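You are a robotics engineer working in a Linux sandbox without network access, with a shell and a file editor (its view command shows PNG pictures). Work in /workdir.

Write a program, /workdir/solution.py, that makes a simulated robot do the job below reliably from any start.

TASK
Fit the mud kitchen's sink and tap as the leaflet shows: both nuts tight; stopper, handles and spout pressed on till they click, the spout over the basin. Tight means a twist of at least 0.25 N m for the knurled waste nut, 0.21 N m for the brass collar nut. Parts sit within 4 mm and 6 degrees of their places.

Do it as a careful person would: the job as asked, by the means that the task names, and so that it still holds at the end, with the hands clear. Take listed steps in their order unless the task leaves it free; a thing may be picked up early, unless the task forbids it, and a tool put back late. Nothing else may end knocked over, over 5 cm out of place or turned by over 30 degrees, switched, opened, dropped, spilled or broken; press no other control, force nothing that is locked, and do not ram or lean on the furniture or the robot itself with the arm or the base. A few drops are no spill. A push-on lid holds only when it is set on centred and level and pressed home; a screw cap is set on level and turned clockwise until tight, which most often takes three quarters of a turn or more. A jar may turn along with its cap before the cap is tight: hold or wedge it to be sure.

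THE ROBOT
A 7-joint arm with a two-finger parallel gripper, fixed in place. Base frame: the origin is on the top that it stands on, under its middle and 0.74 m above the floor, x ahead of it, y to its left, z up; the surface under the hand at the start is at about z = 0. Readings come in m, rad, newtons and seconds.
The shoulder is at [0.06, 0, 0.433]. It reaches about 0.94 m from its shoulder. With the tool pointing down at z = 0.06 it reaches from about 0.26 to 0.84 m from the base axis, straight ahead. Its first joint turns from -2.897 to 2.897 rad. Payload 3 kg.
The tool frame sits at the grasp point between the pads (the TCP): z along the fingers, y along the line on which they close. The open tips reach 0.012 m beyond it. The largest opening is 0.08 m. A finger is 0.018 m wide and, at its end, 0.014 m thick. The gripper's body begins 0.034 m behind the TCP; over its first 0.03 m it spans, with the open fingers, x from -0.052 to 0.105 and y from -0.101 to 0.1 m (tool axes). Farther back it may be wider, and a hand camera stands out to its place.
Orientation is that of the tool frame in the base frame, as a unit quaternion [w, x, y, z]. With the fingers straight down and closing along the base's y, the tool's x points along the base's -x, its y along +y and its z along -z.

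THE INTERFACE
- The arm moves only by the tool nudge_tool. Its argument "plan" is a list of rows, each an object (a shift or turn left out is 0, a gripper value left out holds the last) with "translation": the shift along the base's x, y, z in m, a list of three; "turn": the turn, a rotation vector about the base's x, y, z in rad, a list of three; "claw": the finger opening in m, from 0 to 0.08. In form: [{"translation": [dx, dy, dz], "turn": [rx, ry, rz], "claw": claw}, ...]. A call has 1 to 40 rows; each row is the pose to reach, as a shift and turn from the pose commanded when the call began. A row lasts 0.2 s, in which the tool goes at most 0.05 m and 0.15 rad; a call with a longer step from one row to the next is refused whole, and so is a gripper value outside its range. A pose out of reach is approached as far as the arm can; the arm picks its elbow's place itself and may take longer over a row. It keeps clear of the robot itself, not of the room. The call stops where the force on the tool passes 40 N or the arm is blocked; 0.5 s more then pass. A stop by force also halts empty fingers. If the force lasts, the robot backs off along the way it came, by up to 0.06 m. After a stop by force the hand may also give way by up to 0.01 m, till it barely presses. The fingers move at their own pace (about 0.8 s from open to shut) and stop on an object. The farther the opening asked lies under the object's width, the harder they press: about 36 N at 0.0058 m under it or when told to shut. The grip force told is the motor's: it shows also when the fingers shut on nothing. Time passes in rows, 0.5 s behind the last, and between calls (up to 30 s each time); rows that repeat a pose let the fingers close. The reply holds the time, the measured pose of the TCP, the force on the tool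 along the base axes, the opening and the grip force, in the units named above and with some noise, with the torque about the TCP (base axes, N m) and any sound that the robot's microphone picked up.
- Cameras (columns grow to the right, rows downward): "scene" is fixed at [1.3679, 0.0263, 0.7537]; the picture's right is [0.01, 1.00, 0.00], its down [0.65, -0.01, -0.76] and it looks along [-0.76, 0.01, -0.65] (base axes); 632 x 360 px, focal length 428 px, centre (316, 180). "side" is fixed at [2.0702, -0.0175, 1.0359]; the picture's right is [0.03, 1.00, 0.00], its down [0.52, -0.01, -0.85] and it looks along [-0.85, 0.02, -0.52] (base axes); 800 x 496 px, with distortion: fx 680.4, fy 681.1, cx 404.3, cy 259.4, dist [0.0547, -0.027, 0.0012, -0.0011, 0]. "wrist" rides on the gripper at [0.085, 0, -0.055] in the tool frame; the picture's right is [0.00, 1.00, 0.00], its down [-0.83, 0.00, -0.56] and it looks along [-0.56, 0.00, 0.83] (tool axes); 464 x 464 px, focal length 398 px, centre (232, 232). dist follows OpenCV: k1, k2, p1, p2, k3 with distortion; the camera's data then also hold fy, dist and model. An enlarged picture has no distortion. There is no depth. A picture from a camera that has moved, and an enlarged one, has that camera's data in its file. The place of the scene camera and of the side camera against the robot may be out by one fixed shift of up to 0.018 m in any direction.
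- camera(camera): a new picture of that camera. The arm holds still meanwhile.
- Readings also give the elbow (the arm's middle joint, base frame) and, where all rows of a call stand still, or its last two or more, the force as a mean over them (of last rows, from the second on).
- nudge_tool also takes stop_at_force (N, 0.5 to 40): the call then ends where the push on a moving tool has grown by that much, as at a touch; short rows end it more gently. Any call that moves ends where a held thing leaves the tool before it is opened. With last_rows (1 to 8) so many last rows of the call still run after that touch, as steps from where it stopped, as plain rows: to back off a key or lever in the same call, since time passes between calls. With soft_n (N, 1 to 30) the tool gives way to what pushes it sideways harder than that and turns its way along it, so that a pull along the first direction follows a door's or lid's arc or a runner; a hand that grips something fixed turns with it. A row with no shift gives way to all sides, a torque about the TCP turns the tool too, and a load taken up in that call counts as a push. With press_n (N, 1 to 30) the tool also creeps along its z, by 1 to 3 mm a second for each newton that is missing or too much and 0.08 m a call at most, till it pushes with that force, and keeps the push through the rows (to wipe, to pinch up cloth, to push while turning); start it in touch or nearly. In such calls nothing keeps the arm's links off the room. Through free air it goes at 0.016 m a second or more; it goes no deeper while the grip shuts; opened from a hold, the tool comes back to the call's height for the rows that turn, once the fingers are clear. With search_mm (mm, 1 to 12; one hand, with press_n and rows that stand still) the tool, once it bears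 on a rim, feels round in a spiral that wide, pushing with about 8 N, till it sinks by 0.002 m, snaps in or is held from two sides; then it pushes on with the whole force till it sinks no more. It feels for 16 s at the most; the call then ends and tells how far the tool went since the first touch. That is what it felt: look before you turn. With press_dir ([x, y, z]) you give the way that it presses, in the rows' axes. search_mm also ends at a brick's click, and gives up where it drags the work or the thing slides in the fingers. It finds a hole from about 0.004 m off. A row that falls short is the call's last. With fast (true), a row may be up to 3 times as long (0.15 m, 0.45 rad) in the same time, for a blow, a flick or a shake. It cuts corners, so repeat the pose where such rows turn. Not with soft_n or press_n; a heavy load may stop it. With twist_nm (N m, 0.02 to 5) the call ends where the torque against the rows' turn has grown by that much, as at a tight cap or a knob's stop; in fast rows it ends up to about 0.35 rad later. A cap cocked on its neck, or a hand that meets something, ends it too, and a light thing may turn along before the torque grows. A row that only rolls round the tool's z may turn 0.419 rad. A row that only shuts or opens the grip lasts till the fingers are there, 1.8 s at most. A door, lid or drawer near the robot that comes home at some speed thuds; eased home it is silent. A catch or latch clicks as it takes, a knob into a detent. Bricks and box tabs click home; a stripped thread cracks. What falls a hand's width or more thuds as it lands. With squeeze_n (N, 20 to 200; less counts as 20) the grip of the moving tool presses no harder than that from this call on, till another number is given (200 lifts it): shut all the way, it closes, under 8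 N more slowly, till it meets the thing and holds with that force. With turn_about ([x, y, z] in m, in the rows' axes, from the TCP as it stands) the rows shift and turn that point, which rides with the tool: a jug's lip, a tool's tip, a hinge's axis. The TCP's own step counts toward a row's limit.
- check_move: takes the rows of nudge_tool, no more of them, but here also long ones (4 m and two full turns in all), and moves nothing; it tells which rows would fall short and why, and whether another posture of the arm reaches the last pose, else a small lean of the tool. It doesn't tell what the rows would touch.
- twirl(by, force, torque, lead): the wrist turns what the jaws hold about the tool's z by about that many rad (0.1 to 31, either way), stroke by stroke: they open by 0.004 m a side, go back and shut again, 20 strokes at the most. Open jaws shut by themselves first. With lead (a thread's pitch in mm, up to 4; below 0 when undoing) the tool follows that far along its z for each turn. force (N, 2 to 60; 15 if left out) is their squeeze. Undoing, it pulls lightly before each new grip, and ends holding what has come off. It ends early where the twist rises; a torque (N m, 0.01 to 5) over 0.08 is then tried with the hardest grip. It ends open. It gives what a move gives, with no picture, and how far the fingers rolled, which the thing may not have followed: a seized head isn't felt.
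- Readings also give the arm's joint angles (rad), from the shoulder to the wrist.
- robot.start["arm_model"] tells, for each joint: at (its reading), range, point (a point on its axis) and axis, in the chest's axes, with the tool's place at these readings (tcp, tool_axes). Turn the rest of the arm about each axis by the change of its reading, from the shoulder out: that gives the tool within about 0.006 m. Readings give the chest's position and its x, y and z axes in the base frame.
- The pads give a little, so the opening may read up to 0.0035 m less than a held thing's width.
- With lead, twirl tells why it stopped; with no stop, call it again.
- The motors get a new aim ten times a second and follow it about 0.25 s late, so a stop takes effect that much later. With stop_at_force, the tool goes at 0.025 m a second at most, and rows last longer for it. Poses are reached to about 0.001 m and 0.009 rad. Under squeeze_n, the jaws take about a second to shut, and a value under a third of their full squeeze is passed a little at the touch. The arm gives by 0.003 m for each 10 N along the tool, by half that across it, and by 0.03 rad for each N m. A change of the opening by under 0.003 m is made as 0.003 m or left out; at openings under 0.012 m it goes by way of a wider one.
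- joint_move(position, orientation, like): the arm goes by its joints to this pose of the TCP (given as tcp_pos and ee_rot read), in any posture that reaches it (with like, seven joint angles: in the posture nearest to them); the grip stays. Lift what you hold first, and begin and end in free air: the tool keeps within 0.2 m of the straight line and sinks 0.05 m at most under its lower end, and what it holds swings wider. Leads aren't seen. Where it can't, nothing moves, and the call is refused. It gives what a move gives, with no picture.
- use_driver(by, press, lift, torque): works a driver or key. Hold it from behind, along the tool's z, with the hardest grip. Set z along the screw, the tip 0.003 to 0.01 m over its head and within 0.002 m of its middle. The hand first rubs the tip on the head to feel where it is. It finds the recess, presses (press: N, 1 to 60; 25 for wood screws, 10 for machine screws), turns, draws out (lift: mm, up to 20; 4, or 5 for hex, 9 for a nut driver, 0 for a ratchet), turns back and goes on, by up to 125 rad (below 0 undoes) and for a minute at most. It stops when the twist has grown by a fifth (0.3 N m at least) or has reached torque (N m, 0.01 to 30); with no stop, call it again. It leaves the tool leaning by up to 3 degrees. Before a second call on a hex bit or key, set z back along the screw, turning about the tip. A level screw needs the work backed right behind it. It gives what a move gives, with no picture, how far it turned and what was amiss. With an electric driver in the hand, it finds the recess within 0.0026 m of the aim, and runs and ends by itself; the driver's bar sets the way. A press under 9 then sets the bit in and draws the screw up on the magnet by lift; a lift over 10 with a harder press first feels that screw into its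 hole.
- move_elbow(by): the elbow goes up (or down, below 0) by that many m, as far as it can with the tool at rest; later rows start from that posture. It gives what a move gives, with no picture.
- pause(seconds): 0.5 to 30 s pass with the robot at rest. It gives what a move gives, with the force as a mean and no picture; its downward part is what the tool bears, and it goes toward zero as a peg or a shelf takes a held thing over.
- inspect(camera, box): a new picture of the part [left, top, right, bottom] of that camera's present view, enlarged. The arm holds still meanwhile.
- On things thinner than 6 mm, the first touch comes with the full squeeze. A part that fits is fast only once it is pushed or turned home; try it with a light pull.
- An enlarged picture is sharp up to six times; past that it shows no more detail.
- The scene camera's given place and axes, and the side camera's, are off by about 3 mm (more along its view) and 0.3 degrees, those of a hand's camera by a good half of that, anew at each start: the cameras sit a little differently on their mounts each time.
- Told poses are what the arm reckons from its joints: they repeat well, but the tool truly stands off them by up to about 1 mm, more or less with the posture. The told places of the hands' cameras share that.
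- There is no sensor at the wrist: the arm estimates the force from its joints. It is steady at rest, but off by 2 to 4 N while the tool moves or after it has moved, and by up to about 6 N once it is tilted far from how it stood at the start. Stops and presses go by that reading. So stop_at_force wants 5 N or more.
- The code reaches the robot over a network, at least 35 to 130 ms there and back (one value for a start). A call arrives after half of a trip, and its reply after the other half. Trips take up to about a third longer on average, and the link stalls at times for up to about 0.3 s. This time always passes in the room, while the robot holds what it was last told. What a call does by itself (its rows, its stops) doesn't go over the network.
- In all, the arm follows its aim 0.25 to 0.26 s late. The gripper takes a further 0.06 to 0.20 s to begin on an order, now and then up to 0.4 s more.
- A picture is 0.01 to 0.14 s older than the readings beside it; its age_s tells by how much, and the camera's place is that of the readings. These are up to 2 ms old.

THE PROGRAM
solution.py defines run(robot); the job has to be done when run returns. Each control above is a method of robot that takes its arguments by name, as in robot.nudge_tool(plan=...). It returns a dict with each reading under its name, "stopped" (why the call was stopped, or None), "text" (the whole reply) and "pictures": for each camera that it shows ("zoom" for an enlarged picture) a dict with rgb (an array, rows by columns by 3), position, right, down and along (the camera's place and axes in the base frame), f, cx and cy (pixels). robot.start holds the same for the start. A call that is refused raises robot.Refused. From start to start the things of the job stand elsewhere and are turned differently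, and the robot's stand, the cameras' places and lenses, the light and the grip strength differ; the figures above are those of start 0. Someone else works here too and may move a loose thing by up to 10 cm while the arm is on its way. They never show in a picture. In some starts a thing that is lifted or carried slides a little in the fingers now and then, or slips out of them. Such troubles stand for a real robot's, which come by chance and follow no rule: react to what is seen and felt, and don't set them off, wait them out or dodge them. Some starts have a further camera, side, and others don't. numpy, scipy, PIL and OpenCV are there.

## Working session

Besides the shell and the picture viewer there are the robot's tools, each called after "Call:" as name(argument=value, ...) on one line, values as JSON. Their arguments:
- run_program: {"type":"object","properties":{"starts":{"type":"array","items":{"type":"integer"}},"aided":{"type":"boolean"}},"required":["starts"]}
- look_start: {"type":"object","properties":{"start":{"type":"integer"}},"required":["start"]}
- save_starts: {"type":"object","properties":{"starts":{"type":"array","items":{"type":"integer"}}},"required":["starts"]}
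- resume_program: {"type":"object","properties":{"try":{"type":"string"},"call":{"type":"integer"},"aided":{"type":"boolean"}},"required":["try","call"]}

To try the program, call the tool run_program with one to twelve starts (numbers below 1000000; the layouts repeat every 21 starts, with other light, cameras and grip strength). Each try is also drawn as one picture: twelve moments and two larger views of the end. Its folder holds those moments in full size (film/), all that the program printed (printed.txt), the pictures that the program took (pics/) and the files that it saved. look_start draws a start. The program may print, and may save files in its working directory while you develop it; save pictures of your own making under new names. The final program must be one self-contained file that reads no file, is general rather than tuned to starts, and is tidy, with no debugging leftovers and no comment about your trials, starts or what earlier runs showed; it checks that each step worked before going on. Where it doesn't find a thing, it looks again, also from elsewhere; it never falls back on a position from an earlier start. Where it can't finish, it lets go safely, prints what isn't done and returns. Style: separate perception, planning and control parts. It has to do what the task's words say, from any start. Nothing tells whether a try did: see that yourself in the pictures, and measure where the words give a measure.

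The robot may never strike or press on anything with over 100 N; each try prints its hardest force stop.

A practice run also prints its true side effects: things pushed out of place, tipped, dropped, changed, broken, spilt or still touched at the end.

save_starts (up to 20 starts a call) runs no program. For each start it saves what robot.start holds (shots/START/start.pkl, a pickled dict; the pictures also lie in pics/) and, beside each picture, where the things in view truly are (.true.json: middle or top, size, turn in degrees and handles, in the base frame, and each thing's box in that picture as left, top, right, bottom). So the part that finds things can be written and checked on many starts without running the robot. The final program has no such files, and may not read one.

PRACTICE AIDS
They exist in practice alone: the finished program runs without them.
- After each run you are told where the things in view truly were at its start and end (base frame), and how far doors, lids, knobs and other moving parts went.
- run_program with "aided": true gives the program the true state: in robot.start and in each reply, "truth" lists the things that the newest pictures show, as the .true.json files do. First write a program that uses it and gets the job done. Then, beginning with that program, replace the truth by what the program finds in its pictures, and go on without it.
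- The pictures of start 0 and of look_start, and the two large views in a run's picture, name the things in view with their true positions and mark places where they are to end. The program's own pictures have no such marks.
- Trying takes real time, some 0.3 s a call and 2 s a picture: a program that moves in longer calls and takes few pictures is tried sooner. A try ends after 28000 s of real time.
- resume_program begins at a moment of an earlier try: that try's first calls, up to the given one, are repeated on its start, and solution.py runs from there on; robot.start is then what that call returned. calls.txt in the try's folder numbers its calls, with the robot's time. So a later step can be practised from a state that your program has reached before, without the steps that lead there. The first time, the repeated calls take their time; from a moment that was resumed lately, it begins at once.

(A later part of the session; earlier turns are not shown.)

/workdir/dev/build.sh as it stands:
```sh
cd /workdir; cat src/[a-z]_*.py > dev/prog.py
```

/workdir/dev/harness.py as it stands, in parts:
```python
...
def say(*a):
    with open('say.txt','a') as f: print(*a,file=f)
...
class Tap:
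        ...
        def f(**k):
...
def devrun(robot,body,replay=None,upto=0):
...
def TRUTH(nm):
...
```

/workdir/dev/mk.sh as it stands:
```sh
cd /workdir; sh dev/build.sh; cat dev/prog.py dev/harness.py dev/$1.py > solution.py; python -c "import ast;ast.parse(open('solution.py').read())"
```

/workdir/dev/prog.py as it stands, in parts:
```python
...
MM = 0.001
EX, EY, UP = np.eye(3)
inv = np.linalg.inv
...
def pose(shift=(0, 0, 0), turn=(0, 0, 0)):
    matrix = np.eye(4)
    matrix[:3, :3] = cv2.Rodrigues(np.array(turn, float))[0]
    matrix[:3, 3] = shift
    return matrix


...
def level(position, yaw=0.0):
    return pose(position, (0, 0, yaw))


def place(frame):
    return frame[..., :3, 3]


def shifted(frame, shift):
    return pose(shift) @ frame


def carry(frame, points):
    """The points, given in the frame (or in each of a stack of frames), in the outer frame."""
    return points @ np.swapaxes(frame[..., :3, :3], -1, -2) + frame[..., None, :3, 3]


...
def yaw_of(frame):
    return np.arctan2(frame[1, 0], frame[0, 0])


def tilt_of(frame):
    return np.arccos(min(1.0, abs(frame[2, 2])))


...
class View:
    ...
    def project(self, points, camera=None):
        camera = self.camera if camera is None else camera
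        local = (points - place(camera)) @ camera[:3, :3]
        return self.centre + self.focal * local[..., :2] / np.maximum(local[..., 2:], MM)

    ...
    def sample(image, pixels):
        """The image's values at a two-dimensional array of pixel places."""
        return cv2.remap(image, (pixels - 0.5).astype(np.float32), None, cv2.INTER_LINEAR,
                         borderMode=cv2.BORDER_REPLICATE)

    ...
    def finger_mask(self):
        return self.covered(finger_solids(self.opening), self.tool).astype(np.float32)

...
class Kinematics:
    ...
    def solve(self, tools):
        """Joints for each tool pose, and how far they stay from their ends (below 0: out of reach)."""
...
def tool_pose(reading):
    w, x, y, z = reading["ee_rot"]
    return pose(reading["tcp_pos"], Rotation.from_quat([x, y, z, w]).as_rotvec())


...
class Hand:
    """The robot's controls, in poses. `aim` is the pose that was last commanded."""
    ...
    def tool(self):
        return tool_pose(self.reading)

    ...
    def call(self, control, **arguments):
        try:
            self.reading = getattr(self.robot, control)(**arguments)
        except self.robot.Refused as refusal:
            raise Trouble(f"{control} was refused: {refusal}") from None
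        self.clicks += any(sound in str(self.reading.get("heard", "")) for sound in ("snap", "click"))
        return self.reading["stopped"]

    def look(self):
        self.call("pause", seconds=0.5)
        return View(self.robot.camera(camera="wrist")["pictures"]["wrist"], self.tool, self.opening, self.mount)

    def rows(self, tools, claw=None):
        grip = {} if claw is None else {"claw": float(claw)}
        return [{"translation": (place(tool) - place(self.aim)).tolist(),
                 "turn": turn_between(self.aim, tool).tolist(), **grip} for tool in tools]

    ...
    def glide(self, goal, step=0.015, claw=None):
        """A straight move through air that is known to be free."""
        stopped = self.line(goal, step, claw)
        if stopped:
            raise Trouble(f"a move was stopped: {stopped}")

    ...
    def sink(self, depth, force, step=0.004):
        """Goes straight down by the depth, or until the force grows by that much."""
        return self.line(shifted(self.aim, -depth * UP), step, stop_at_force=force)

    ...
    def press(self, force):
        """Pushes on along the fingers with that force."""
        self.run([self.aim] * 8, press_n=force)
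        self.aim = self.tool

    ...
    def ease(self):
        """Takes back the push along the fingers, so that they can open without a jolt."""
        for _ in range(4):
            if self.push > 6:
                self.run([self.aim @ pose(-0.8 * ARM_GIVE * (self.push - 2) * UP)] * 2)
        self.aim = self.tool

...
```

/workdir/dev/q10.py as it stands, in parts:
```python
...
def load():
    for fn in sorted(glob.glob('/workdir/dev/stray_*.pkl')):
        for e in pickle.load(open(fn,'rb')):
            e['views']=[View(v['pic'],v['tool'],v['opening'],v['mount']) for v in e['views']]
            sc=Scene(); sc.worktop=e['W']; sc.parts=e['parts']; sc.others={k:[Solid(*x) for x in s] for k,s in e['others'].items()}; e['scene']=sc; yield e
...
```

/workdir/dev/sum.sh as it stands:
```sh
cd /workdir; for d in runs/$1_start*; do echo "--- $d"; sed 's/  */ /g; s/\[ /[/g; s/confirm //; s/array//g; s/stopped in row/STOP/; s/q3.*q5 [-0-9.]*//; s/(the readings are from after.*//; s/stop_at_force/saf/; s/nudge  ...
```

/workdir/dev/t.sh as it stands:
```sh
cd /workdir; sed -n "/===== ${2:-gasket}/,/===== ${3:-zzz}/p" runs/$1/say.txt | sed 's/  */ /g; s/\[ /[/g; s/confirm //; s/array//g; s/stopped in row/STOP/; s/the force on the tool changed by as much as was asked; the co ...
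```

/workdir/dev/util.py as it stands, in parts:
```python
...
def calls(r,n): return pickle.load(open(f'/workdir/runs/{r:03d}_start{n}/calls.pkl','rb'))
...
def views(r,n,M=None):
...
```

```bash
cd /workdir; for d in runs/0{38,40,41,47}_start*; do echo "-- $d"; grep -E "set on waste|inspect seal|twirl|screwed waste" $d/say.txt | sed -n '1,/screwed waste/p' | sed "s/{'by.*}//" | cut -c1-200; done; cd dev; python - <<'E'
from util import *
d=calls(47,12)
print(d['calls'][115][2]['text'])
for i in (108,114,115,116): print(d['calls'][i][2]['joint angles'], tilt_of(tool_pose(d['calls'][i][2])))
E
```

```text
-- runs/038_start0
   188 twirl 0  t335 [458.4 -36.7 136. ] F [1.3, -1.4, -0.1] w 0.0454 q3 -0.47 q5 0.81 fingers rolled: 17.802 strokes: 7
   189 twirl 0  t398 [458.6 -36.5 132. ] F [-0.1, 1.0, 0.7] w 0.0454 q3 -0.46 q5 0.81 fingers rolled: 15.533 strokes: 6
   190 twirl 0  t435 [458.6 -36.6 131.7] F [1.0, 0.5, 0.5] w 0.0458 q3 0.03 q5 -0.03 fingers rolled: 4.224 strokes: 4 stopped: the twist at the wrist rose to the torque asked for
-- runs/038_start6
   175 twirl 0  t317 [ 297.5 -350.1  138.6] F [2.5, 0.4, 0.8] w 0.0451 q3 -0.62 q5 0.85 fingers rolled: 17.628 strokes: 7
   176 twirl 0  t380 [ 297.1 -350.   136.1] F [1.9, 1.2, 1.1] w 0.0451 q3 -0.66 q5 0.95 fingers rolled: 15.708 strokes: 6
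   177 twirl 0  t416 [ 297.6 -350.   135.1] F [1.5, 0.0, 0.8] w 0.0459 q3 -0.20 q5 0.36 fingers rolled: 4.328 strokes: 4 stopped: the twist at the wrist rose to the torque asked for
   193 twirl 0  t488 [ 298.9 -351.2  134.7] F [0.8, 1.4, 0.8] w 0.0459 q3 -0.63 q5 0.84 fingers rolled: 6.091 strokes: 7 stopped: the twist at the wrist rose to the torque asked for
-- runs/040_start1
* 91 inspect seal [0.001 0.007 0.011]
* 111 set on waste nut 50.7846 [-0.099 -0.023 -0.215]
   113 twirl 0  t239 [ 433.9 -349.3   63.8] F [1.0, -0.9, -1.4] w 0.0686 q3 -0.52 q5 0.99 fingers rolled: 19.024 strokes: 7
   114 twirl 0  t274 [ 433.9 -349.5   63.8] F [1.0, -0.6, 0.2] w 0.0686 q3 -0.24 q5 0.59 fingers rolled: 1.396 strokes: 4 stopped: the twist at the wrist rose to the torque asked for
* 114 screwed waste nut 41.8873 the twist at the wrist rose to the torque asked for
-- runs/040_start2
-- runs/040_start3
* 85 inspect seal [0.001 0.009 0.007]
* 106 set on waste nut 51.9595 [ 0.248 -0.222  0.96 ]
   119 twirl 0  t255 [625.2  -9.6  68.7] F [0.1, -2.5, -1.0] w 0.0692 q3 -0.43 q5 0.76 fingers rolled: 19.199 strokes: 7
   120 twirl 0  t331 [624.8 -10.7  65.6] F [-1.1, -0.1, 0.0] w 0.0688 q3 -0.07 q5 0.14 fingers rolled: 14.329 strokes: 7 stopped: the twist at the wrist rose to the torque asked for
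* 120 screwed waste nut 45.0007 the twist at the wrist rose to the torque asked for
-- runs/040_start4
* 92 inspect seal [0.    0.007 0.01 ]
* 113 set on waste nut 51.027 [ 0.175 -0.634  0.027]
   115 twirl 0  t253 [ 433.4 -400.6   66.7] F [-0.2, 1.8, -0.8] w 0.0673 q3 -0.55 q5 0.93 fingers rolled: 18.326 strokes: 7
   116 twirl 0  t276 [ 433.3 -400.2   66. ] F [0.8, 0.7, 0.8] w 0.0673 q3 0.03 q5 -0.07 fingers rolled: 0.541 strokes: 2 stopped: the twist at the wrist rose to the torque asked for
* 116 screwed waste nut 45.8171 the twist at the wrist rose to the torque asked for
-- runs/041_start1
* 90 inspect seal [ 0.    -0.001  0.023]
* 110 set on waste nut 48.1807 [-0.044  0.504 -2.819]
   112 twirl 0  t245 [ 433.5 -349.6   62.9] F [0.4, -0.4, -2.0] w 0.0689 q3 -0.38 q5 0.81 fingers rolled: 19.199 strokes: 8 stopped: the twist at the wrist rose to the torque asked for
* 112 screwed waste nut 41.8702 the twist at the wrist rose to the torque asked for
-- runs/041_start3
* 86 inspect seal [0.001 0.008 0.011]
* 107 set on waste nut 51.4851 [-0.022 -0.843  0.485]
   120 twirl 0  t260 [624.7 -10.9  68.6] F [0.0, -0.5, -0.5] w 0.068 q3 -0.44 q5 0.79 fingers rolled: 19.373 strokes: 7
   121 twirl 0  t326 [624.9 -11.3  65.7] F [0.1, -0.2, 0.2] w 0.0673 q3 -0.39 q5 0.71 fingers rolled: 12.689 strokes: 6
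   122 twirl 0  t349 [624.6 -11.6  65.4] F [-1.4, -0.4, 0.0] w 0.0673 q3 0.13 q5 -0.27 fingers rolled: 0.017 strokes: 2 stopped: the twist at the wrist rose to the torque asked for
* 122 screwed waste nut 44.2435 the twist at the wrist rose to the torque asked for
-- runs/041_start5
-- runs/041_start7
* 89 inspect seal [0.002 0.009 0.021]
* 110 set on waste nut 52.2002 [0.333 0.331 1.2  ]
   123 twirl 0  t246 [554.8  59.8  63. ] F [0.6, -0.3, -0.6] w 0.0684 q3 -0.34 q5 0.84 fingers rolled: 16.581 strokes: 6
   124 twirl 0  t285 [554.8  60.1  63. ] F [1.3, -0.2, -1.1] w 0.0689 q3 -0.25 q5 0.70 fingers rolled: 3.194 strokes: 5 stopped: the twist at the wrist rose to the torque asked for
* 124 screwed waste nut 43.1703 the twist at the wrist rose to the torque asked for
-- runs/047_start12
* 81 inspect seal [0.001 0.006 0.012]
* 101 set on waste nut 52.3762 [0.28  0.008 1.376]
   116 twirl 0  t267 [449.4 433.4  74.8] F [0.5, -0.5, 1.0] w 0.068 q3 -0.33 q5 0.59 fingers rolled: 19.373 strokes: 7
   117 twirl 0  t272 [449.5 433.4  74.7] F [0.5, -0.4, 1.0] w 0.0001 q3 -0.33 q5 0.59 fingers rolled: 0.0 strokes: 0 stopped: the jaws are shut, and hold nothing
* 117 screwed waste nut 53.219 the jaws are shut, and hold nothing
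-- runs/047_start13
* 138 inspect seal [0.002 0.008 0.045]
* 159 set on waste nut 51.1329 [ 0.599 -0.24   0.133]
   161 twirl 0  t310 [450.3 433.8  64.9] F [-0.1, 0.2, 0.4] w 0.0672 q3 -0.35 q5 0.61 fingers rolled: 19.024 strokes: 7
   162 twirl 0  t333 [450.2 434.1  64.6] F [-0.2, 2.8, 1.4] w 0.0672 q3 0.18 q5 -0.33 fingers rolled: 0.035 strokes: 2 stopped: the twist at the wrist rose to the torque asked for
* 162 screwed waste nut 44.0317 the twist at the wrist rose to the torque asked for
-- runs/047_start15
* 90 inspect seal [0.003 0.009 0.031]
* 112 set on waste nut 50.109 [-0.002  0.682 -0.891]
   114 twirl 0  t271 [625.3 -11.   64.7] F [-0.9, -1.0, -0.1] w 0.0673 q3 -0.40 q5 0.74 fingers rolled: 17.977 strokes: 7
   115 twirl 0  t346 [624.6 -12.6  64.5] F [0.5, 0.0, -0.1] w 0.0673 q3 0.17 q5 -0.33 fingers rolled: 5.794 strokes: 8
   116 twirl 0  t359 [624.4 -12.8  63.9] F [-1.6, 0.0, -1.2] w 0.0677 q3 0.16 q5 -0.33 fingers rolled: 0.017 strokes: 2 stopped: the twist at the wrist rose to the torque asked for
* 116 screwed waste nut 43.9111 the twist at the wrist rose to the torque asked for
-- runs/047_start17
* 82 inspect seal [0.001 0.008 0.051]
* 131 set on waste nut 51.5087 [-0.349  0.284  0.509]
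   133 twirl 0  t320 [500.7 284.1  65.3] F [1.9, 0.0, -1.0] w 0.0672 q3 -0.38 q5 0.78 fingers rolled: 19.199 strokes: 7
   134 twirl 0  t342 [500.8 283.8  64.6] F [2.1, 0.2, -0.4] w 0.0668 q3 0.05 q5 -0.15 fingers rolled: 0.367 strokes: 2 stopped: the twist at the wrist rose to the torque asked for
* 134 screwed waste nut 43.8092 the twist at the wrist rose to the torque asked for
clock: 267.2
tcp_pos: [0.4494, 0.4334, 0.0748]
ee_rot: [0.0, 0.713, 0.702, 0.009]
wrist_force: [0.5, -0.5, 1.0]
mean force: [0.46, -0.47, 0.95]
moment: [0.13, -0.02, 0.11]
gripper_width: 0.068
grasp_force: 0.1
joint angles: [1.218, 0.799, -0.332, 1.991, 0.59, 0.426, 2.025]
elbow: [0.1818, 0.2538, 0.5978]
chest position: [-0.0002, 0.0001, 0.433]
chest axes: [[1.0, 0.0, 0.0], [0.0, 1.0, 0.0], [0.0, 0.0, 1.0]]
fingers rolled: 19.373
strokes: 7
[0.682, 0.658, 0.138, 2.058, -0.201, 0.428, -1.119] 0.012159558208670374
[0.726, 0.757, 0.096, 2.007, -0.185, 0.382, -1.127] 0.004472226891204874
[1.218, 0.799, -0.332, 1.991, 0.59, 0.426, 2.025] 0.017988967155863164
[1.218, 0.799, -0.332, 1.991, 0.59, 0.426, 2.025] 0.017988967155863164
```

```bash
cd /workdir/dev; cat ov.py | head -30; python ov.py 47 12 81z 96z 108z 112z
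```

```text
"""ov.py run start call[:name][:z] ... : overlays of the noted fits"""
from util import *
import os
r,n=int(sys.argv[1]),int(sys.argv[2]); N=pickle.load(open(f'/workdir/runs/{r:03d}_start{n}/notes.pkl','rb'))
Vs={v.n:v for v in views(r,n)}; ims=[]
for a in sys.argv[3:]:
    zoom=a.endswith('z'); raw=a.startswith('r'); c=int(a.strip('zr')); v=Vs[c]; items=[]
    for e in N:
        if e[0]==c and e[1]!='calib':
            v.camera=e[3][-1]; items.append((WORKTOP if e[1]=='worktop' else SHAPES[e[1]],e[2]))
    crop=(v.project(spot(items[0][1],z=items[0][0].top/2)),120) if zoom and items else None
    im=overlay(v,[] if raw else items,1,crop); cv2.putText(im,a,(5,20),0,0.6,(255,0,255),2); ims.append(im)
sheet(ims,min(4,len(ims)),0.85 if len(ims)>3 else 1)
```

View /workdir/v.png

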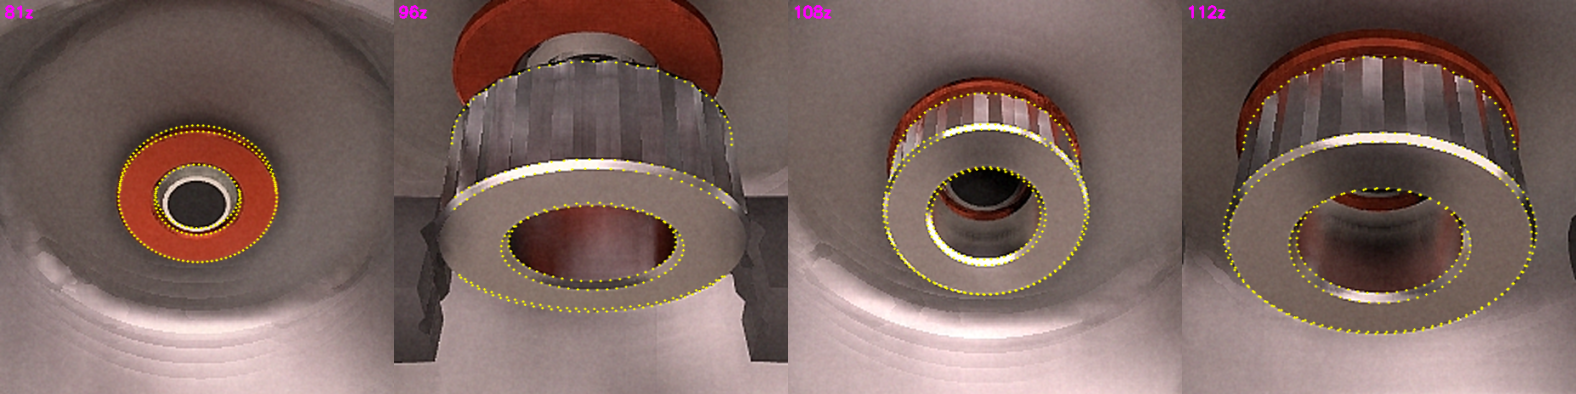

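```bash
cd /workdir/dev; grep -m1 "W \[" ../runs/047_start12/say.txt; cat e4.py; sed -n 110,116p ../runs/047_start12/calls.txt | cut -c1-150; cat > e9.py <<'E'
"""feel the waste nut onto its tube"""
def body(tap):
    h=Hand(tap); h.run([h.aim]*2); base=h.aim
    def feel(mm,n):
        h.call('nudge_tool',plan=h.rows([h.aim]*8),press_n=n,search_mm=mm); h.aim=h.tool
    feel(3,12); base=h.tool
    for dx,dy in ((1.5,0),(0,1.5),(-1.5,0),(0,-1.5),(2,2),(0,0)):
        h.glide(shifted(h.aim,0.007*UP),0.004); h.glide(shifted(base,(dx*MM,dy*MM,0.007)),0.004); h.sink(0.01,7); h.press(10); feel(3,12)
def run(robot): devrun(robot,body)
E
sh mk.sh e9
```

```text
* 26 W [450.1 433.2   0. ] [-0.039  0.017 89.913] mount [ 82.4  -0.7 -56.8]
def body(tap):
    f=resumed(tap,list(PARTS)[4:]); say('===== spout'); f.install('spout')
def run(robot): devrun(robot,body,'/workdir/runs/038_start6/calls.pkl',60)
110 192.5 s nudge_tool
111 193.5 s pause
112 193.6 s camera
113 196.0 s nudge_tool
114 196.8 s nudge_tool
115 198.9 s nudge_tool
116 267.2 s twirl
```

Call:
resume_program(try="047_start12", call=114)

```text
start 12: the program ran to its end; ended at 197 s after 0 calls; force stops 0; side effects: sk waste is still touched; picture: runs/048_start12/film.png
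truly, at the start (base frame, m): small steel basin middle [0.767, 0.463, 0.031], turned 166.0 degrees; red waste seal middle [0.661, 0.203, 0.018], turned 179.0 degrees; black tap gasket middle [0.096, 0.305, 0.023], turned 176.0 degrees; chrome tap bridge middle [0.095, 0.399, 0.01], turned -175.0 degrees; knurled waste nut middle [0.794, 0.271, 0.009], turned 157.0 degrees; black sink stopper middle [0.802, 0.164, 0.015], turned -173.0 degrees; brass collar nut middle [0.196, 0.556, 0.007], turned -150.0 degrees; red tap handle middle [0.22, 0.472, 0.013], turned 146.0 degrees; blue tap handle middle [0.011, 0.513, 0.013], turned -134.0 degrees; swan neck spout middle [0.034, 0.26, 0.069], turned 86.0 degrees; leaflet middle [0.415, 0.017, 0.133], turned -174.0 degrees; ribbed seal rest middle [0.661, 0.203, 0.008], turned 179.0 degrees
truly, at the end (base frame, m): small steel basin middle [0.449, 0.435, 0.067], turned -128.0 degrees; red waste seal middle [0.451, 0.433, 0.049], turned -144.0 degrees; black tap gasket middle [0.096, 0.305, 0.023], turned 176.0 degrees; chrome tap bridge middle [0.095, 0.399, 0.01], turned -175.0 degrees; knurled waste nut middle [0.45, 0.434, 0.06], turned -158.0 degrees; black sink stopper middle [0.802, 0.164, 0.015], turned -173.0 degrees; brass collar nut middle [0.196, 0.556, 0.007], turned -150.0 degrees; red tap handle middle [0.22, 0.472, 0.013], turned 146.0 degrees; blue tap handle middle [0.011, 0.513, 0.013], turned -134.0 degrees; swan neck spout middle [0.034, 0.26, 0.069], turned 86.0 degrees; ribbed seal rest middle [0.661, 0.203, 0.008], turned 179.0 degrees; leaflet middle [0.415, 0.017, 0.133], turned -174.0 degrees; tap parts board middle [0.075, 0.285, 0.015], turned 176.0 degrees
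```

```bash
cd /workdir; cat runs/048*/say.txt | sed 's/q3.*q5 [-0-9.]*//' | cut -c1-330
```

```text
Traceback (most recent call last):
  File "solution.py", line 1947, in devrun
    try: body(tap)
         ~~~~^^^^^
  File "solution.py", line 1969, in body
    h=Hand(tap); h.run([h.aim]*2); base=h.aim
  File "solution.py", line 1319, in __init__
    picture = robot.start["pictures"]["wrist"]
              ~~~~~~~~~~~~~~~~~~~~~~~^^^^^^^^^
KeyError: 'wrist'

real time 0
```

```bash
cd /workdir/dev; cat >> harness.py <<'E'

def hand_now(tap,rec):
    """a Hand for a resumed run"""
    now=tap.start; tap.start=_pk.load(open(rec,'rb'))['start']; h=Hand(tap); h.reading=now; h.aim=h.tool; return h
E
cat > e9.py <<'E'
"""press the waste nut onto its tube"""
def body(tap):
    h=hand_now(tap,'/workdir/runs/047_start12/calls.pkl'); h.run([h.aim]*2); base=h.aim
    def feel(mm,n):
        h.call('nudge_tool',plan=h.rows([h.aim]*8),press_n=n,search_mm=mm); h.aim=h.tool
    for F in (10,14,18,22,26):
        h.press(F); say(TRUTH('seal'),TRUTH('waste nut'))
    h.ease(); say(TRUTH('seal'),TRUTH('waste nut'))
    feel(2,15); h.look(); say(TRUTH('seal'),TRUTH('waste nut'))
def run(robot): devrun(robot,body)
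E
sh mk.sh e9
```

```text
(no output)
```

Call:
resume_program(try="047_start12", call=114, aided=true)

```text
start 12: the program ran to its end; ended at 217 s after 11 calls; force stops 0; side effects: sk waste is still touched; picture: runs/049_start12/film.png
truly, at the start (base frame, m): small steel basin middle [0.767, 0.463, 0.031], turned 166.0 degrees; red waste seal middle [0.661, 0.203, 0.018], turned 179.0 degrees; black tap gasket middle [0.096, 0.305, 0.023], turned 176.0 degrees; chrome tap bridge middle [0.095, 0.399, 0.01], turned -175.0 degrees; knurled waste nut middle [0.794, 0.271, 0.009], turned 157.0 degrees; black sink stopper middle [0.802, 0.164, 0.015], turned -173.0 degrees; brass collar nut middle [0.196, 0.556, 0.007], turned -150.0 degrees; red tap handle middle [0.22, 0.472, 0.013], turned 146.0 degrees; blue tap handle middle [0.011, 0.513, 0.013], turned -134.0 degrees; swan neck spout middle [0.034, 0.26, 0.069], turned 86.0 degrees; leaflet middle [0.415, 0.017, 0.133], turned -174.0 degrees; ribbed seal rest middle [0.661, 0.203, 0.008], turned 179.0 degrees
truly, at the end (base frame, m): small steel basin middle [0.449, 0.435, 0.067], turned -128.0 degrees; red waste seal middle [0.45, 0.434, 0.045], turned -147.0 degrees; black tap gasket middle [0.096, 0.305, 0.023], turned 176.0 degrees; chrome tap bridge middle [0.095, 0.399, 0.01], turned -175.0 degrees; knurled waste nut middle [0.45, 0.434, 0.056], turned -165.0 degrees; black sink stopper middle [0.802, 0.164, 0.015], turned -173.0 degrees; brass collar nut middle [0.196, 0.556, 0.007], turned -150.0 degrees; red tap handle middle [0.22, 0.472, 0.013], turned 146.0 degrees; blue tap handle middle [0.011, 0.513, 0.013], turned -134.0 degrees; swan neck spout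 middle [0.034, 0.26, 0.069], turned 86.0 degrees; ribbed seal rest middle [0.661, 0.203, 0.008], turned 179.0 degrees; tap parts board middle [0.075, 0.285, 0.015], turned 176.0 degrees; leaflet middle [0.415, 0.017, 0.133], turned -174.0 degrees
```

```bash
cd /workdir; cat runs/049*/say.txt | sed 's/q3.*q5 [-0-9.]*//' | cut -c1-330
```

```text
   1 nudge 2  t198 [450.2 433.2  74.1] F [0.4, 1.4, 1.6] w 0.0446 
   2 nudge 8 {'press_n': 10} t200 [450.4 433.4  73.4] F [-2.9, -2.3, 10.8] w 0.0446 
true [451.0, 434.0, 49.0] tilt 0 true [450.0, 434.0, 60.0] tilt 0
   3 nudge 8 {'press_n': 14} t202 [450.3 433.4  71.3] F [-2.6, -2.7, 10.8] w 0.0444 
true [451.0, 434.0, 47.0] tilt 0 true [450.0, 434.0, 58.0] tilt 0
   4 nudge 8 {'press_n': 18} t204 [450.1 433.4  69.1] F [-5.7, -4.5, 18.9] w 0.044 
true [450.0, 434.0, 45.0] tilt 0 true [450.0, 434.0, 56.0] tilt 0
   5 nudge 8 {'press_n': 22} t206 [450.1 433.4  68.8] F [-8.4, -5.2, 21.9] w 0.044 
true [450.0, 434.0, 45.0] tilt 0 true [450.0, 434.0, 56.0] tilt 0
   6 nudge 8 {'press_n': 26} t208 [450.1 433.6  67.7] F [-9.3, -6.0, 26.0] w 0.0439 
true [450.0, 434.0, 45.0] tilt 0 true [450.0, 434.0, 56.0] tilt 0
   7 nudge 2  t209 [450.1 433.6  67.7] F [-5.1, -1.1, 12.5] w 0.0439 
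   8 nudge 2  t210 [450.1 433.5  67.7] F [-2.7, 1.6, 5.2] w 0.0439 
true [450.0, 434.0, 45.0] tilt 0 true [450.0, 434.0, 56.0] tilt 0
   9 nudge 8 {'press_n': 15, 'search_mm': 2} t216 [450.1 433.6  67.5] F [0.4, 1.1, 1.2] w 0.044  the tool went since the first touch: [0.0, 0.0, -0.0002] stopped in row 8: it sank and bears again, or is held from two sides; the commanded pose is now the measured one
true [450.0, 434.0, 45.0] tilt 0 true [450.0, 434.0, 56.0] tilt 0
real time 41
```

```bash
cd /workdir; sh dev/t.sh 047_start13 seal "waste nut" | grep -v "is fitted" | head -90; cd dev; python ov.py 47 13 66z 82z r82 85z
```

```text
===== seal
 58 15 t118 [689.9 212.6 89.1] F [0.5, 1.5, 0.2] w 0.0649 
* 60 seal sup 0.81 col 0.88 [688.9 212. 15.4] d [-0.4 -0.2 0. ] r [0. 0. 0.]
 61 3 t121 [689.8 211.8 69.2] F [-0.2, -0.1, 0.8] w 0.0649 
 62 9 {'saf': 10} t123 [689.5 212.1 28.7] F [0.8, 1.4, -0.3] w 0.0649 
* 64 seal sup 0.65 col 0.93 [688.8 212.1 15.4] d [-0.1 0.1 0. ] r [0. 0. 0.]
 65 4 t126 [689.5 212.1 28.7] F [0.9, 1.3, -0.1] w 0.0432 
 66 6 t128 [689.2 211.3 68.7] F [1.4, 2.2, -1.0] w 0.0432 
* 68 seal sup 0.63 col 0.79 [689.5 209.2 58.3] d [2.5 -0.2 -3.1] r [-0. 0.046 0. ]
 69 20 t134 [449.9 436.8 133.9] F [-0.1, 1.1, -0.1] w 0.0432 
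 70 4 t135 [449.5 435.9 76.6] F [0.2, 1.1, 0.4] w 0.0432 
* 72 seal sup 0.63 col 0.80 [450.9 431.9 67.1] d [4.8 -0.3 -3.9] r [-0. 0.043 -0. ]
 73 1 {'saf': 7} t138 [449.7 437.8 73.3] F [1.8, 1.8, 1.1] w 0.0432 
 74 1 {'saf': 7} t138 [449.4 437.5 70. ] F [0.6, 0.7, 0.5] w 0.0432 
 75 1 {'saf': 7} t139 [448.9 437.9 66. ] F [-0.5, 1.0, 0.3] w 0.0432 
 76 1 {'saf': 7} t140 [449.1 437.9 63.4] F [1.8, 1.8, 3.0] w 0.043 
 77 1 {'saf': 7} t140 [449.5 438.2 63.5] F [0.1, 0.2, 4.0] w 0.0432 
 78 1 {'saf': 7} t141 [449.5 438.2 63.2] F [2.1, 1.3, 5.1] w 0.043 
 79 1 {'saf': 7} t142 [449.3 438. 63.2] F [0.8, 0.0, 1.0] w 0.0432  STOP 1: 
* 79 set on seal 53.5827 [0.116 0.47 3.583]
# the seal does not go onto its seat; trying again
 80 9 {'saf': 28} t144 [449.3 438.3 103.2] F [0.3, 1.5, -1.3] w 0.0432 
* 82 seal sup 0.43 col 0.75 [450.5 434.1 93. ] d [5. -0. -3.4] r [-0. 0.13 0. ]
 83 22 t151 [452.3 437. 76.1] F [1.4, 0.6, 0.7] w 0.0432 
* 85 seal sup 0.49 col 0.76 [450.3 434. 66. ] d [5.2 0.1 -3.5] r [0. 0.134 -0. ]
 86 1 {'saf': 7} t153 [451.8 436.7 72.5] F [0.4, -0.5, -0.3] w 0.043 
 87 1 {'saf': 7} t154 [452.4 437.3 70. ] F [1.8, -0.2, 0.0] w 0.043 
 88 1 {'saf': 7} t154 [451.6 436.9 65.7] F [-0.5, 1.6, 1.4] w 0.0432 
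 89 1 {'saf': 7} t156 [452.2 437.2 65.1] F [0.9, 1.1, 0.0] w 0.0432  STOP 1: 
* 89 set on seal 54.7017 [-0.195 -0.003 4.702]
# the seal does not go onto its seat; trying again
 90 8 {'saf': 28} t158 [452. 437.2 105.5] F [0.9, -1.2, -0.2] w 0.043 
* 92 seal sup 0.47 col 0.76 [450. 434.3 94.7] d [4.9 0.1 -3.3] r [-0. 0.13 -0. ]
 93 2 t160 [452.1 436.5 76. ] F [1.1, -0.2, 0.4] w 0.043 
* 95 seal sup 0.50 col 0.74 [450.1 434.1 65.5] d [4.6 0. -3.1] r [0. 0.127 0. ]
 96 1 {'saf': 7} t162 [452.4 436.8 72.9] F [1.3, 1.6, 1.1] w 0.0432 
 97 1 {'saf': 7} t163 [452.3 437.2 69.7] F [0.9, 0.9, 0.7] w 0.043 
 98 1 {'saf': 7} t164 [452. 436.3 65.8] F [0.5, 1.8, 0.4] w 0.0432 
 99 1 {'saf': 7} t165 [451.2 435.4 64.6] F [2.6, 1.4, 2.5] w 0.043 
 100 1 {'saf': 7} t166 [451.9 436.6 64.6] F [0.6, 1.1, 1.2] w 0.0432  STOP 1: 
* 100 set on seal 53.8817 [-0.051 -0.038 3.882]
# the seal does not go onto its seat; trying again
 101 8 {'saf': 28} t168 [451. 436.2 104. ] F [1.4, -0.4, -1.0] w 0.0432 
* 103 seal sup 0.48 col 0.76 [449.1 433.1 93.3] d [5. 0. -3.4] r [-0. 0.131 -0. ]
 104 2 t171 [453.2 436.6 76.3] F [0.8, 0.4, 1.9] w 0.0432 
* 106 seal sup 0.48 col 0.75 [451.1 433.9 65.9] d [4.8 0.1 -3.2] r [-0. 0.13 -0. ]
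 107 1 {'saf': 7} t173 [452.1 435.9 72.9] F [0.6, 2.6, 1.6] w 0.0432 
 108 1 {'saf': 7} t174 [452.2 437.6 69.8] F [0.4, 0.4, 1.1] w 0.0432 
 109 1 {'saf': 7} t174 [451.3 437. 66.8] F [0.2, 0.4, 2.6] w 0.0432 
 110 1 {'saf': 7} t175 [452.9 436.3 64.5] F [0.3, -1.3, 4.3] w 0.0432 
 111 1 {'saf': 7} t176 [453.2 436.4 64.5] F [1.6, 0.5, -1.3] w 0.0432  STOP 1: 
* 111 set on seal 53.9346 [-0.103 1.247 3.935]
# the seal does not go onto its seat; trying again
 112 9 {'saf': 28} t178 [453.1 436.1 104.3] F [1.4, 0.9, -0.5] w 0.043 
* 114 seal sup 0.49 col 0.76 [451. 433. 93.6] d [5. 0. -3.4] r [0. 0.132 0. ]
 115 2 t181 [452.1 437.2 76.8] F [1.6, 0.2, 2.9] w 0.043 
* 117 seal sup 0.49 col 0.76 [450.1 434.1 66.3] d [5.2 0. -3.5] r [-0. 0.135 0. ]
 118 1 {'saf': 7} t183 [451.8 437.3 72.7] F [0.6, 1.1, 0.4] w 0.043 
 119 1 {'saf': 7} t184 [451.9 437.4 70.1] F [0.0, 1.1, 0.7] w 0.043 
 120 1 {'saf': 7} t185 [452.5 437.3 66.9] F [1.7, 1.0, 1.3] w 0.043 
 121 1 {'saf': 7} t186 [452.7 437.3 65. ] F [0.4, 0.6, 1.2] w 0.043  STOP 1: 
* 121 set on seal 54.6391 [-0.426 0.423 4.639]
# the seal does not go onto its seat; trying again
 122 9 {'saf': 28} t188 [452.6 436.6 104.8] F [0.5, 0.4, -0.3] w 0.043 
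* 124 seal sup 0.48 col 0.76 [450.5 433.4 94.2] d [5.2 0. -3.5] r [0. 0.135 0. ]
 125 16 t194 [453.8 435.7 77. ] F [1.0, 0.5, 0.5] w 0.0432 
* 127 seal sup 0.51 col 0.88 [457.8 438.1 62.3] d [-2.3 0. 2. ] r [-0. 0.164 -0. ]
 128 2 {'saf': 7} t196 [449.2 432.6 73.9] F [0.7, 1.2, 0.1] w 0.043 
 129 2 {'saf': 7} t197 [446.5 431.9 69.7] F [0.7, -0.5, 1.1] w 0.0432 
 130 1 {'saf': 7} t198 [446.5 432.1 67.7] F [1.2, 0.8, 1.9] w 0.0432 
 131 1 {'saf': 7} t198 [446.1 431.9 65.9] F [1.4, 0.7, 0.3] w 0.043  STOP 1: the force on the tool passed its limit at 40 N 
* 131 set on seal 51.1609 [-0.366 -0.378 1.161]
 132 4 t200 [446.1 431.9 65.9] F [1.3, 0.7, 0.2] w 0.0651 
 133 11 {'saf': 15} t203 [438.9 428.6 115.6] F [-0.3, -0.2, 0.5] w 0.0651 
 134 3 t204 [429.8 421.9 149.3] F [1.3, 0.7, -1.5] w 0.0651 
 135 1 t205 [423.2 421.1 158.2] F [0.8, 0.6, 0.1] w 0.08 
 136 joint 0 t207 [423.3 421.2 158.6] F [0.8, 1.6, -0.4] w 0.08 
* 138 seal sup 0.91 col 0.80 [448.9 433.2 46.6] d [-0.8 1.2 2.4] r [-0.036 -0.028 -0. ]
* 138 inspect seal [0.002 0.008 0.045]
===== waste nutTraceback (most recent call last):
  File "/workdir/dev/ov.py", line 7, in <module>
    zoom=a.endswith('z'); raw=a.startswith('r'); c=int(a.strip('zr')); v=Vs[c]; items=[]
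                                                                         ~~^^^
KeyError: 66
```

View /workdir/v.png

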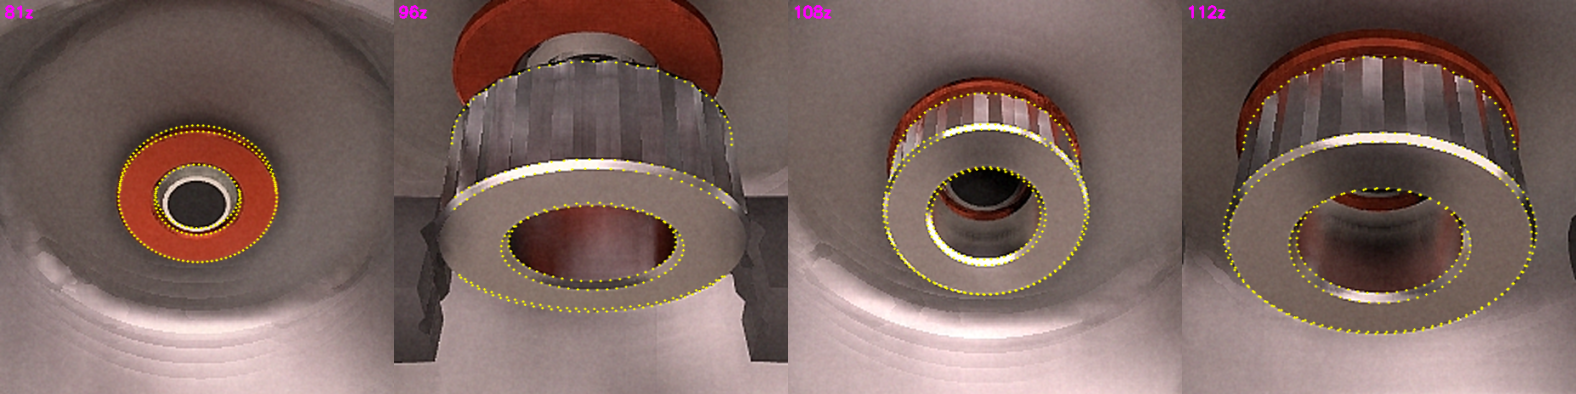

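```bash
cd /workdir/dev; python ov.py 47 13 68z 72z 85z 127z r68 r72 r85 r127
```

```text
(no output)
```

View /workdir/v.png

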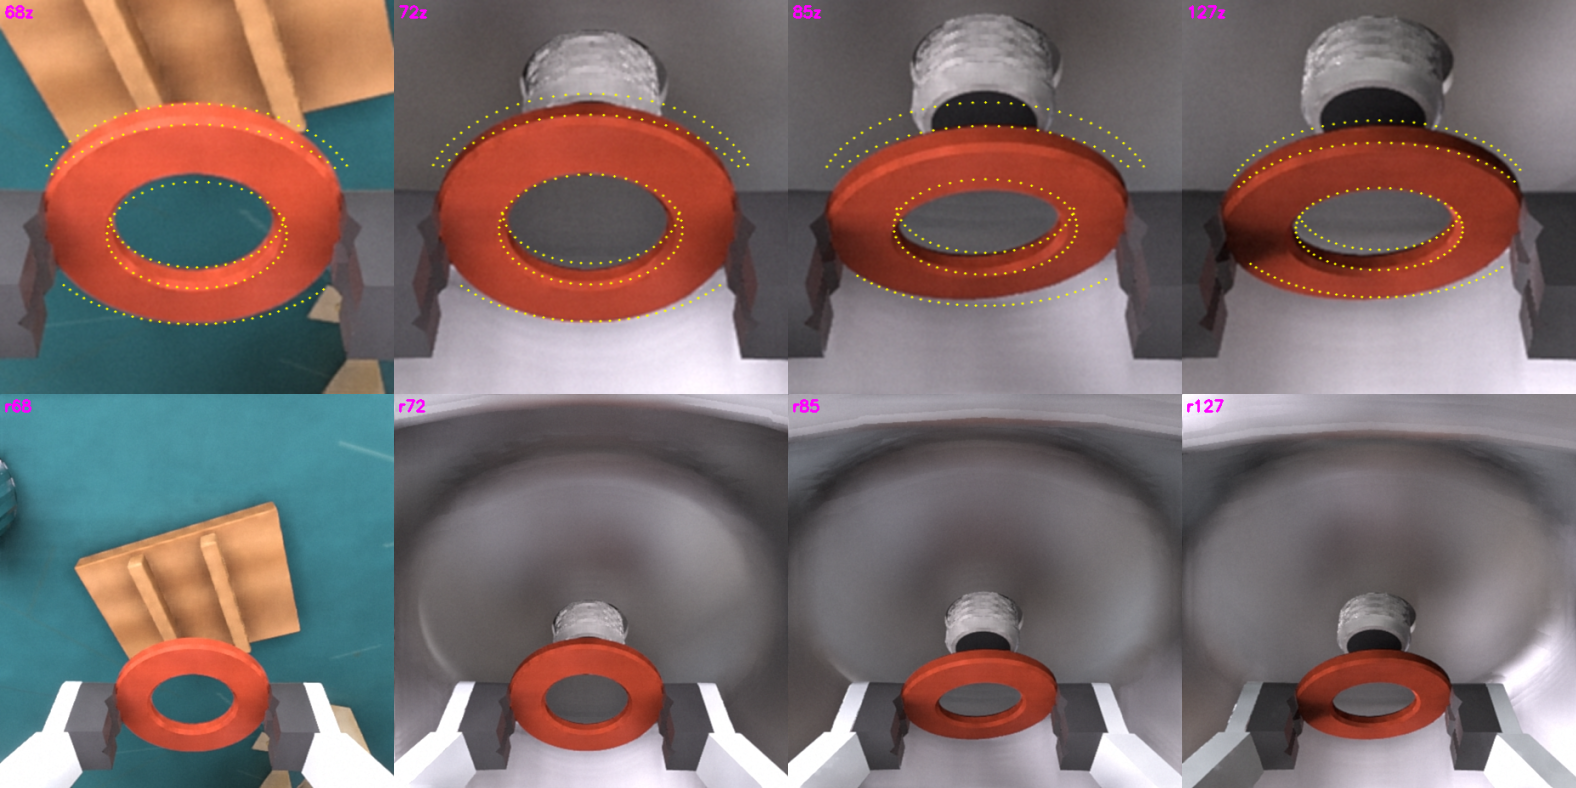

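```bash
cd /workdir/dev; cat > q15.py <<'E'
from util import *
from scipy.optimize import least_squares
data=[]
for r,n in ((40,1),(40,3),(40,4),(41,1),(41,3),(41,7),(47,12),(47,13),(47,15),(47,17)):
    N=[e for e in pickle.load(open(f'/workdir/runs/{r:03d}_start{n}/notes.pkl','rb')) if e[1]=='seal']; Vs={v.n:v for v in views(r,n)}
    for e in N: Vs[e[0]].camera=e[3][-1]
    held=[e for e in N if Vs[e[0]].opening<0.046 and Vs[e[0]].opening>0.04]; pre=[e for e in N if e[0]<held[0][0]][-1]
    data.append(dict(id=(r,n),pre=Vs[pre[0]],F=pre[2],held=[Vs[e[0]] for e in held],all=[(Vs[e[0]],e[2]) for e in N]))
pickle.dump(data,open('seal.pkl','wb'))
def bounds(v):
    rgb=cv2.resize(v.rgb.astype(np.float32),None,fx=3,fy=3,interpolation=cv2.INTER_CUBIC); m=rgb[...,0]-rgb[...,1]
    core=np.log((rgb[...,0]+8)/(rgb[...,1]+8))>0.7; k=np.ones((13,13))
    hi=cv2.dilate(m,k); lo=cv2.erode(m,k); mask=((m>(hi+lo)/2)&(cv2.dilate(core.astype(np.uint8),k)>0)|(cv2.erode(core.astype(np.uint8),np.ones((5,5)))>0)).astype(np.uint8)
    cs,h=cv2.findContours(mask,cv2.RETR_CCOMP,cv2.CHAIN_APPROX_NONE); i=max(range(len(cs)),key=lambda i:cv2.contourArea(cs[i]))
    j=max([j for j in range(len(cs)) if h[0][j][3]==i],key=lambda j:cv2.contourArea(cs[j])); fm=cv2.dilate(v.finger_mask(),np.ones((9,9)))
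    o,q=[(c[::12,0]+0.5)/3 for c in (cs[i],cs[j])]
    return o[v.sample(fm,o[None])[0]<0.1],q
A=np.linspace(0,2*np.pi,90,endpoint=False)
def sil(v,F,Rx,Ry,rx,ry,c,ci,H=4):
    P=lambda a,b,z: v.project(carry(F,np.c_[a*np.cos(A),b*np.sin(A),0*A+z]*MM)).astype(np.float32)
    out=cv2.convexHull(np.vstack([P(Rx-c,Ry-c,0),P(Rx,Ry,c),P(Rx,Ry,H-c),P(Rx-c,Ry-c,H)]))
    return out,[P(rx+ci,ry+ci,0),P(rx,ry,ci),P(rx,ry,H-ci),P(rx+ci,ry+ci,H)]
def res(v,b,F,p):
    o,hs=sil(v,F,*p); d=lambda poly,q:np.array([cv2.pointPolygonTest(poly,(float(x),float(y)),True) for x,y in q])
    return np.r_[d(o,b[0]),np.min([d(h,b[1]) for h in hs],0)]
if __name__=='__main__':
  for D in data:
    v=D['pre']; b=bounds(v); F0=level(place(D['F']),yaw_of(v.tool))
    s=least_squares(lambda x:res(v,b,F0@pose((x[0]*MM,x[1]*MM,0)),(x[2],x[2],x[3],x[3],x[4],x[5])),[0,0,24,13,.7,.7],diff_step=None,x_scale=1,jac='3-point',loss='soft_l1',f_scale=0.5,method='trf',max_nfev=30) if False else None
    def fitp(f,x0):
        x=np.array(x0,float)
        for _ in range(8):
            r=f(x); J=np.array([(f(x+0.05*e)-r)/0.05 for e in np.eye(len(x))]).T; w=1/(1+(r/0.7)**2); x-=np.linalg.solve((J.T*w)@J+0.3*np.eye(len(x)),(J.T*w)@r)
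        return x,np.median(np.abs(f(x)))
    x,e=fitp(lambda x:res(v,b,F0@pose((x[0]*MM,x[1]*MM,0)),(x[2],x[2],x[3],x[3],x[4],x[5])),[0,0,24,13,.7,.7])
    G=inv(v.tool)@F0@pose((x[0]*MM,x[1]*MM,0)); s='%s free %s e%.2f'%(D['id'],x,e)
    v=D['held'][0]; b=bounds(v); G[1,3]=0
    y,e=fitp(lambda y:res(v,b,v.tool@G@pose((y[0]*MM,y[1]*MM,0)),(y[2],y[3],y[4],y[5],x[4],x[5])),[0,0,24,22,13,12]); print(s,'| held',y,'e%.2f'%e,'w',v.opening)
E
python q15.py
```

```text
(40, 1) free [-1.23  0.14 24.53 13.68  0.6   0.63] e0.25 | held [ 0.23 -0.13 24.49 23.31 13.53 12.61] e0.17 w 0.0443
(40, 3) free [-0.61 -0.11 23.93 13.27  0.64  0.76] e0.21 | held [-0.01  0.37 23.91 23.65 13.16 12.84] e0.13 w 0.0441
(40, 4) free [-1.08  0.07 24.22 13.19  0.58  1.06] e0.22 | held [ 0.1   1.13 24.13 22.76 13.12 12.33] e0.16 w 0.0448
(41, 1) free [-1.15  0.08 24.41 13.4   0.63  0.86] e0.25 | held [ 0.09 -0.26 24.44 23.24 13.24 12.5 ] e0.19 w 0.0443
(41, 3) free [-0.77 -0.   24.01 13.33  0.59  0.77] e0.22 | held [ 0.9  -0.22 23.67 23.5  13.06 12.75] e0.14 w 0.0441
(41, 7) free [ 1.1   0.04 23.21 12.66  0.51  1.17] e0.34 | held [ 0.18 -0.27 23.2  21.72 12.52 11.84] e0.23 w 0.0446
(47, 12) free [-0.99  0.03 24.47 13.54  0.73  0.64] e0.21 | held [ 0.18 -0.03 24.4  22.9  13.57 12.54] e0.11 w 0.0433
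(47, 13) free [-0.83  0.05 24.11 13.41  0.62  0.68] e0.19 | held [-0.14  0.25 24.08 23.   13.32 12.49] e0.13 w 0.0432
(47, 15) free [-0.97  0.07 23.89 13.19  0.47  1.07] e0.34 | held [ 0.48  0.12 23.93 22.95 13.01 12.56] e0.28 w 0.0433
(47, 17) free [-1.04  0.11 24.42 13.69  0.79  0.49] e0.23 | held [-0.04  0.41 24.34 22.05 13.65 12.04] e0.17 w 0.0426/workdir/dev/q15.py:12: RuntimeWarning: invalid value encountered in log
  core=np.log((rgb[...,0]+8)/(rgb[...,1]+8))>0.7; k=np.ones((13,13))
```

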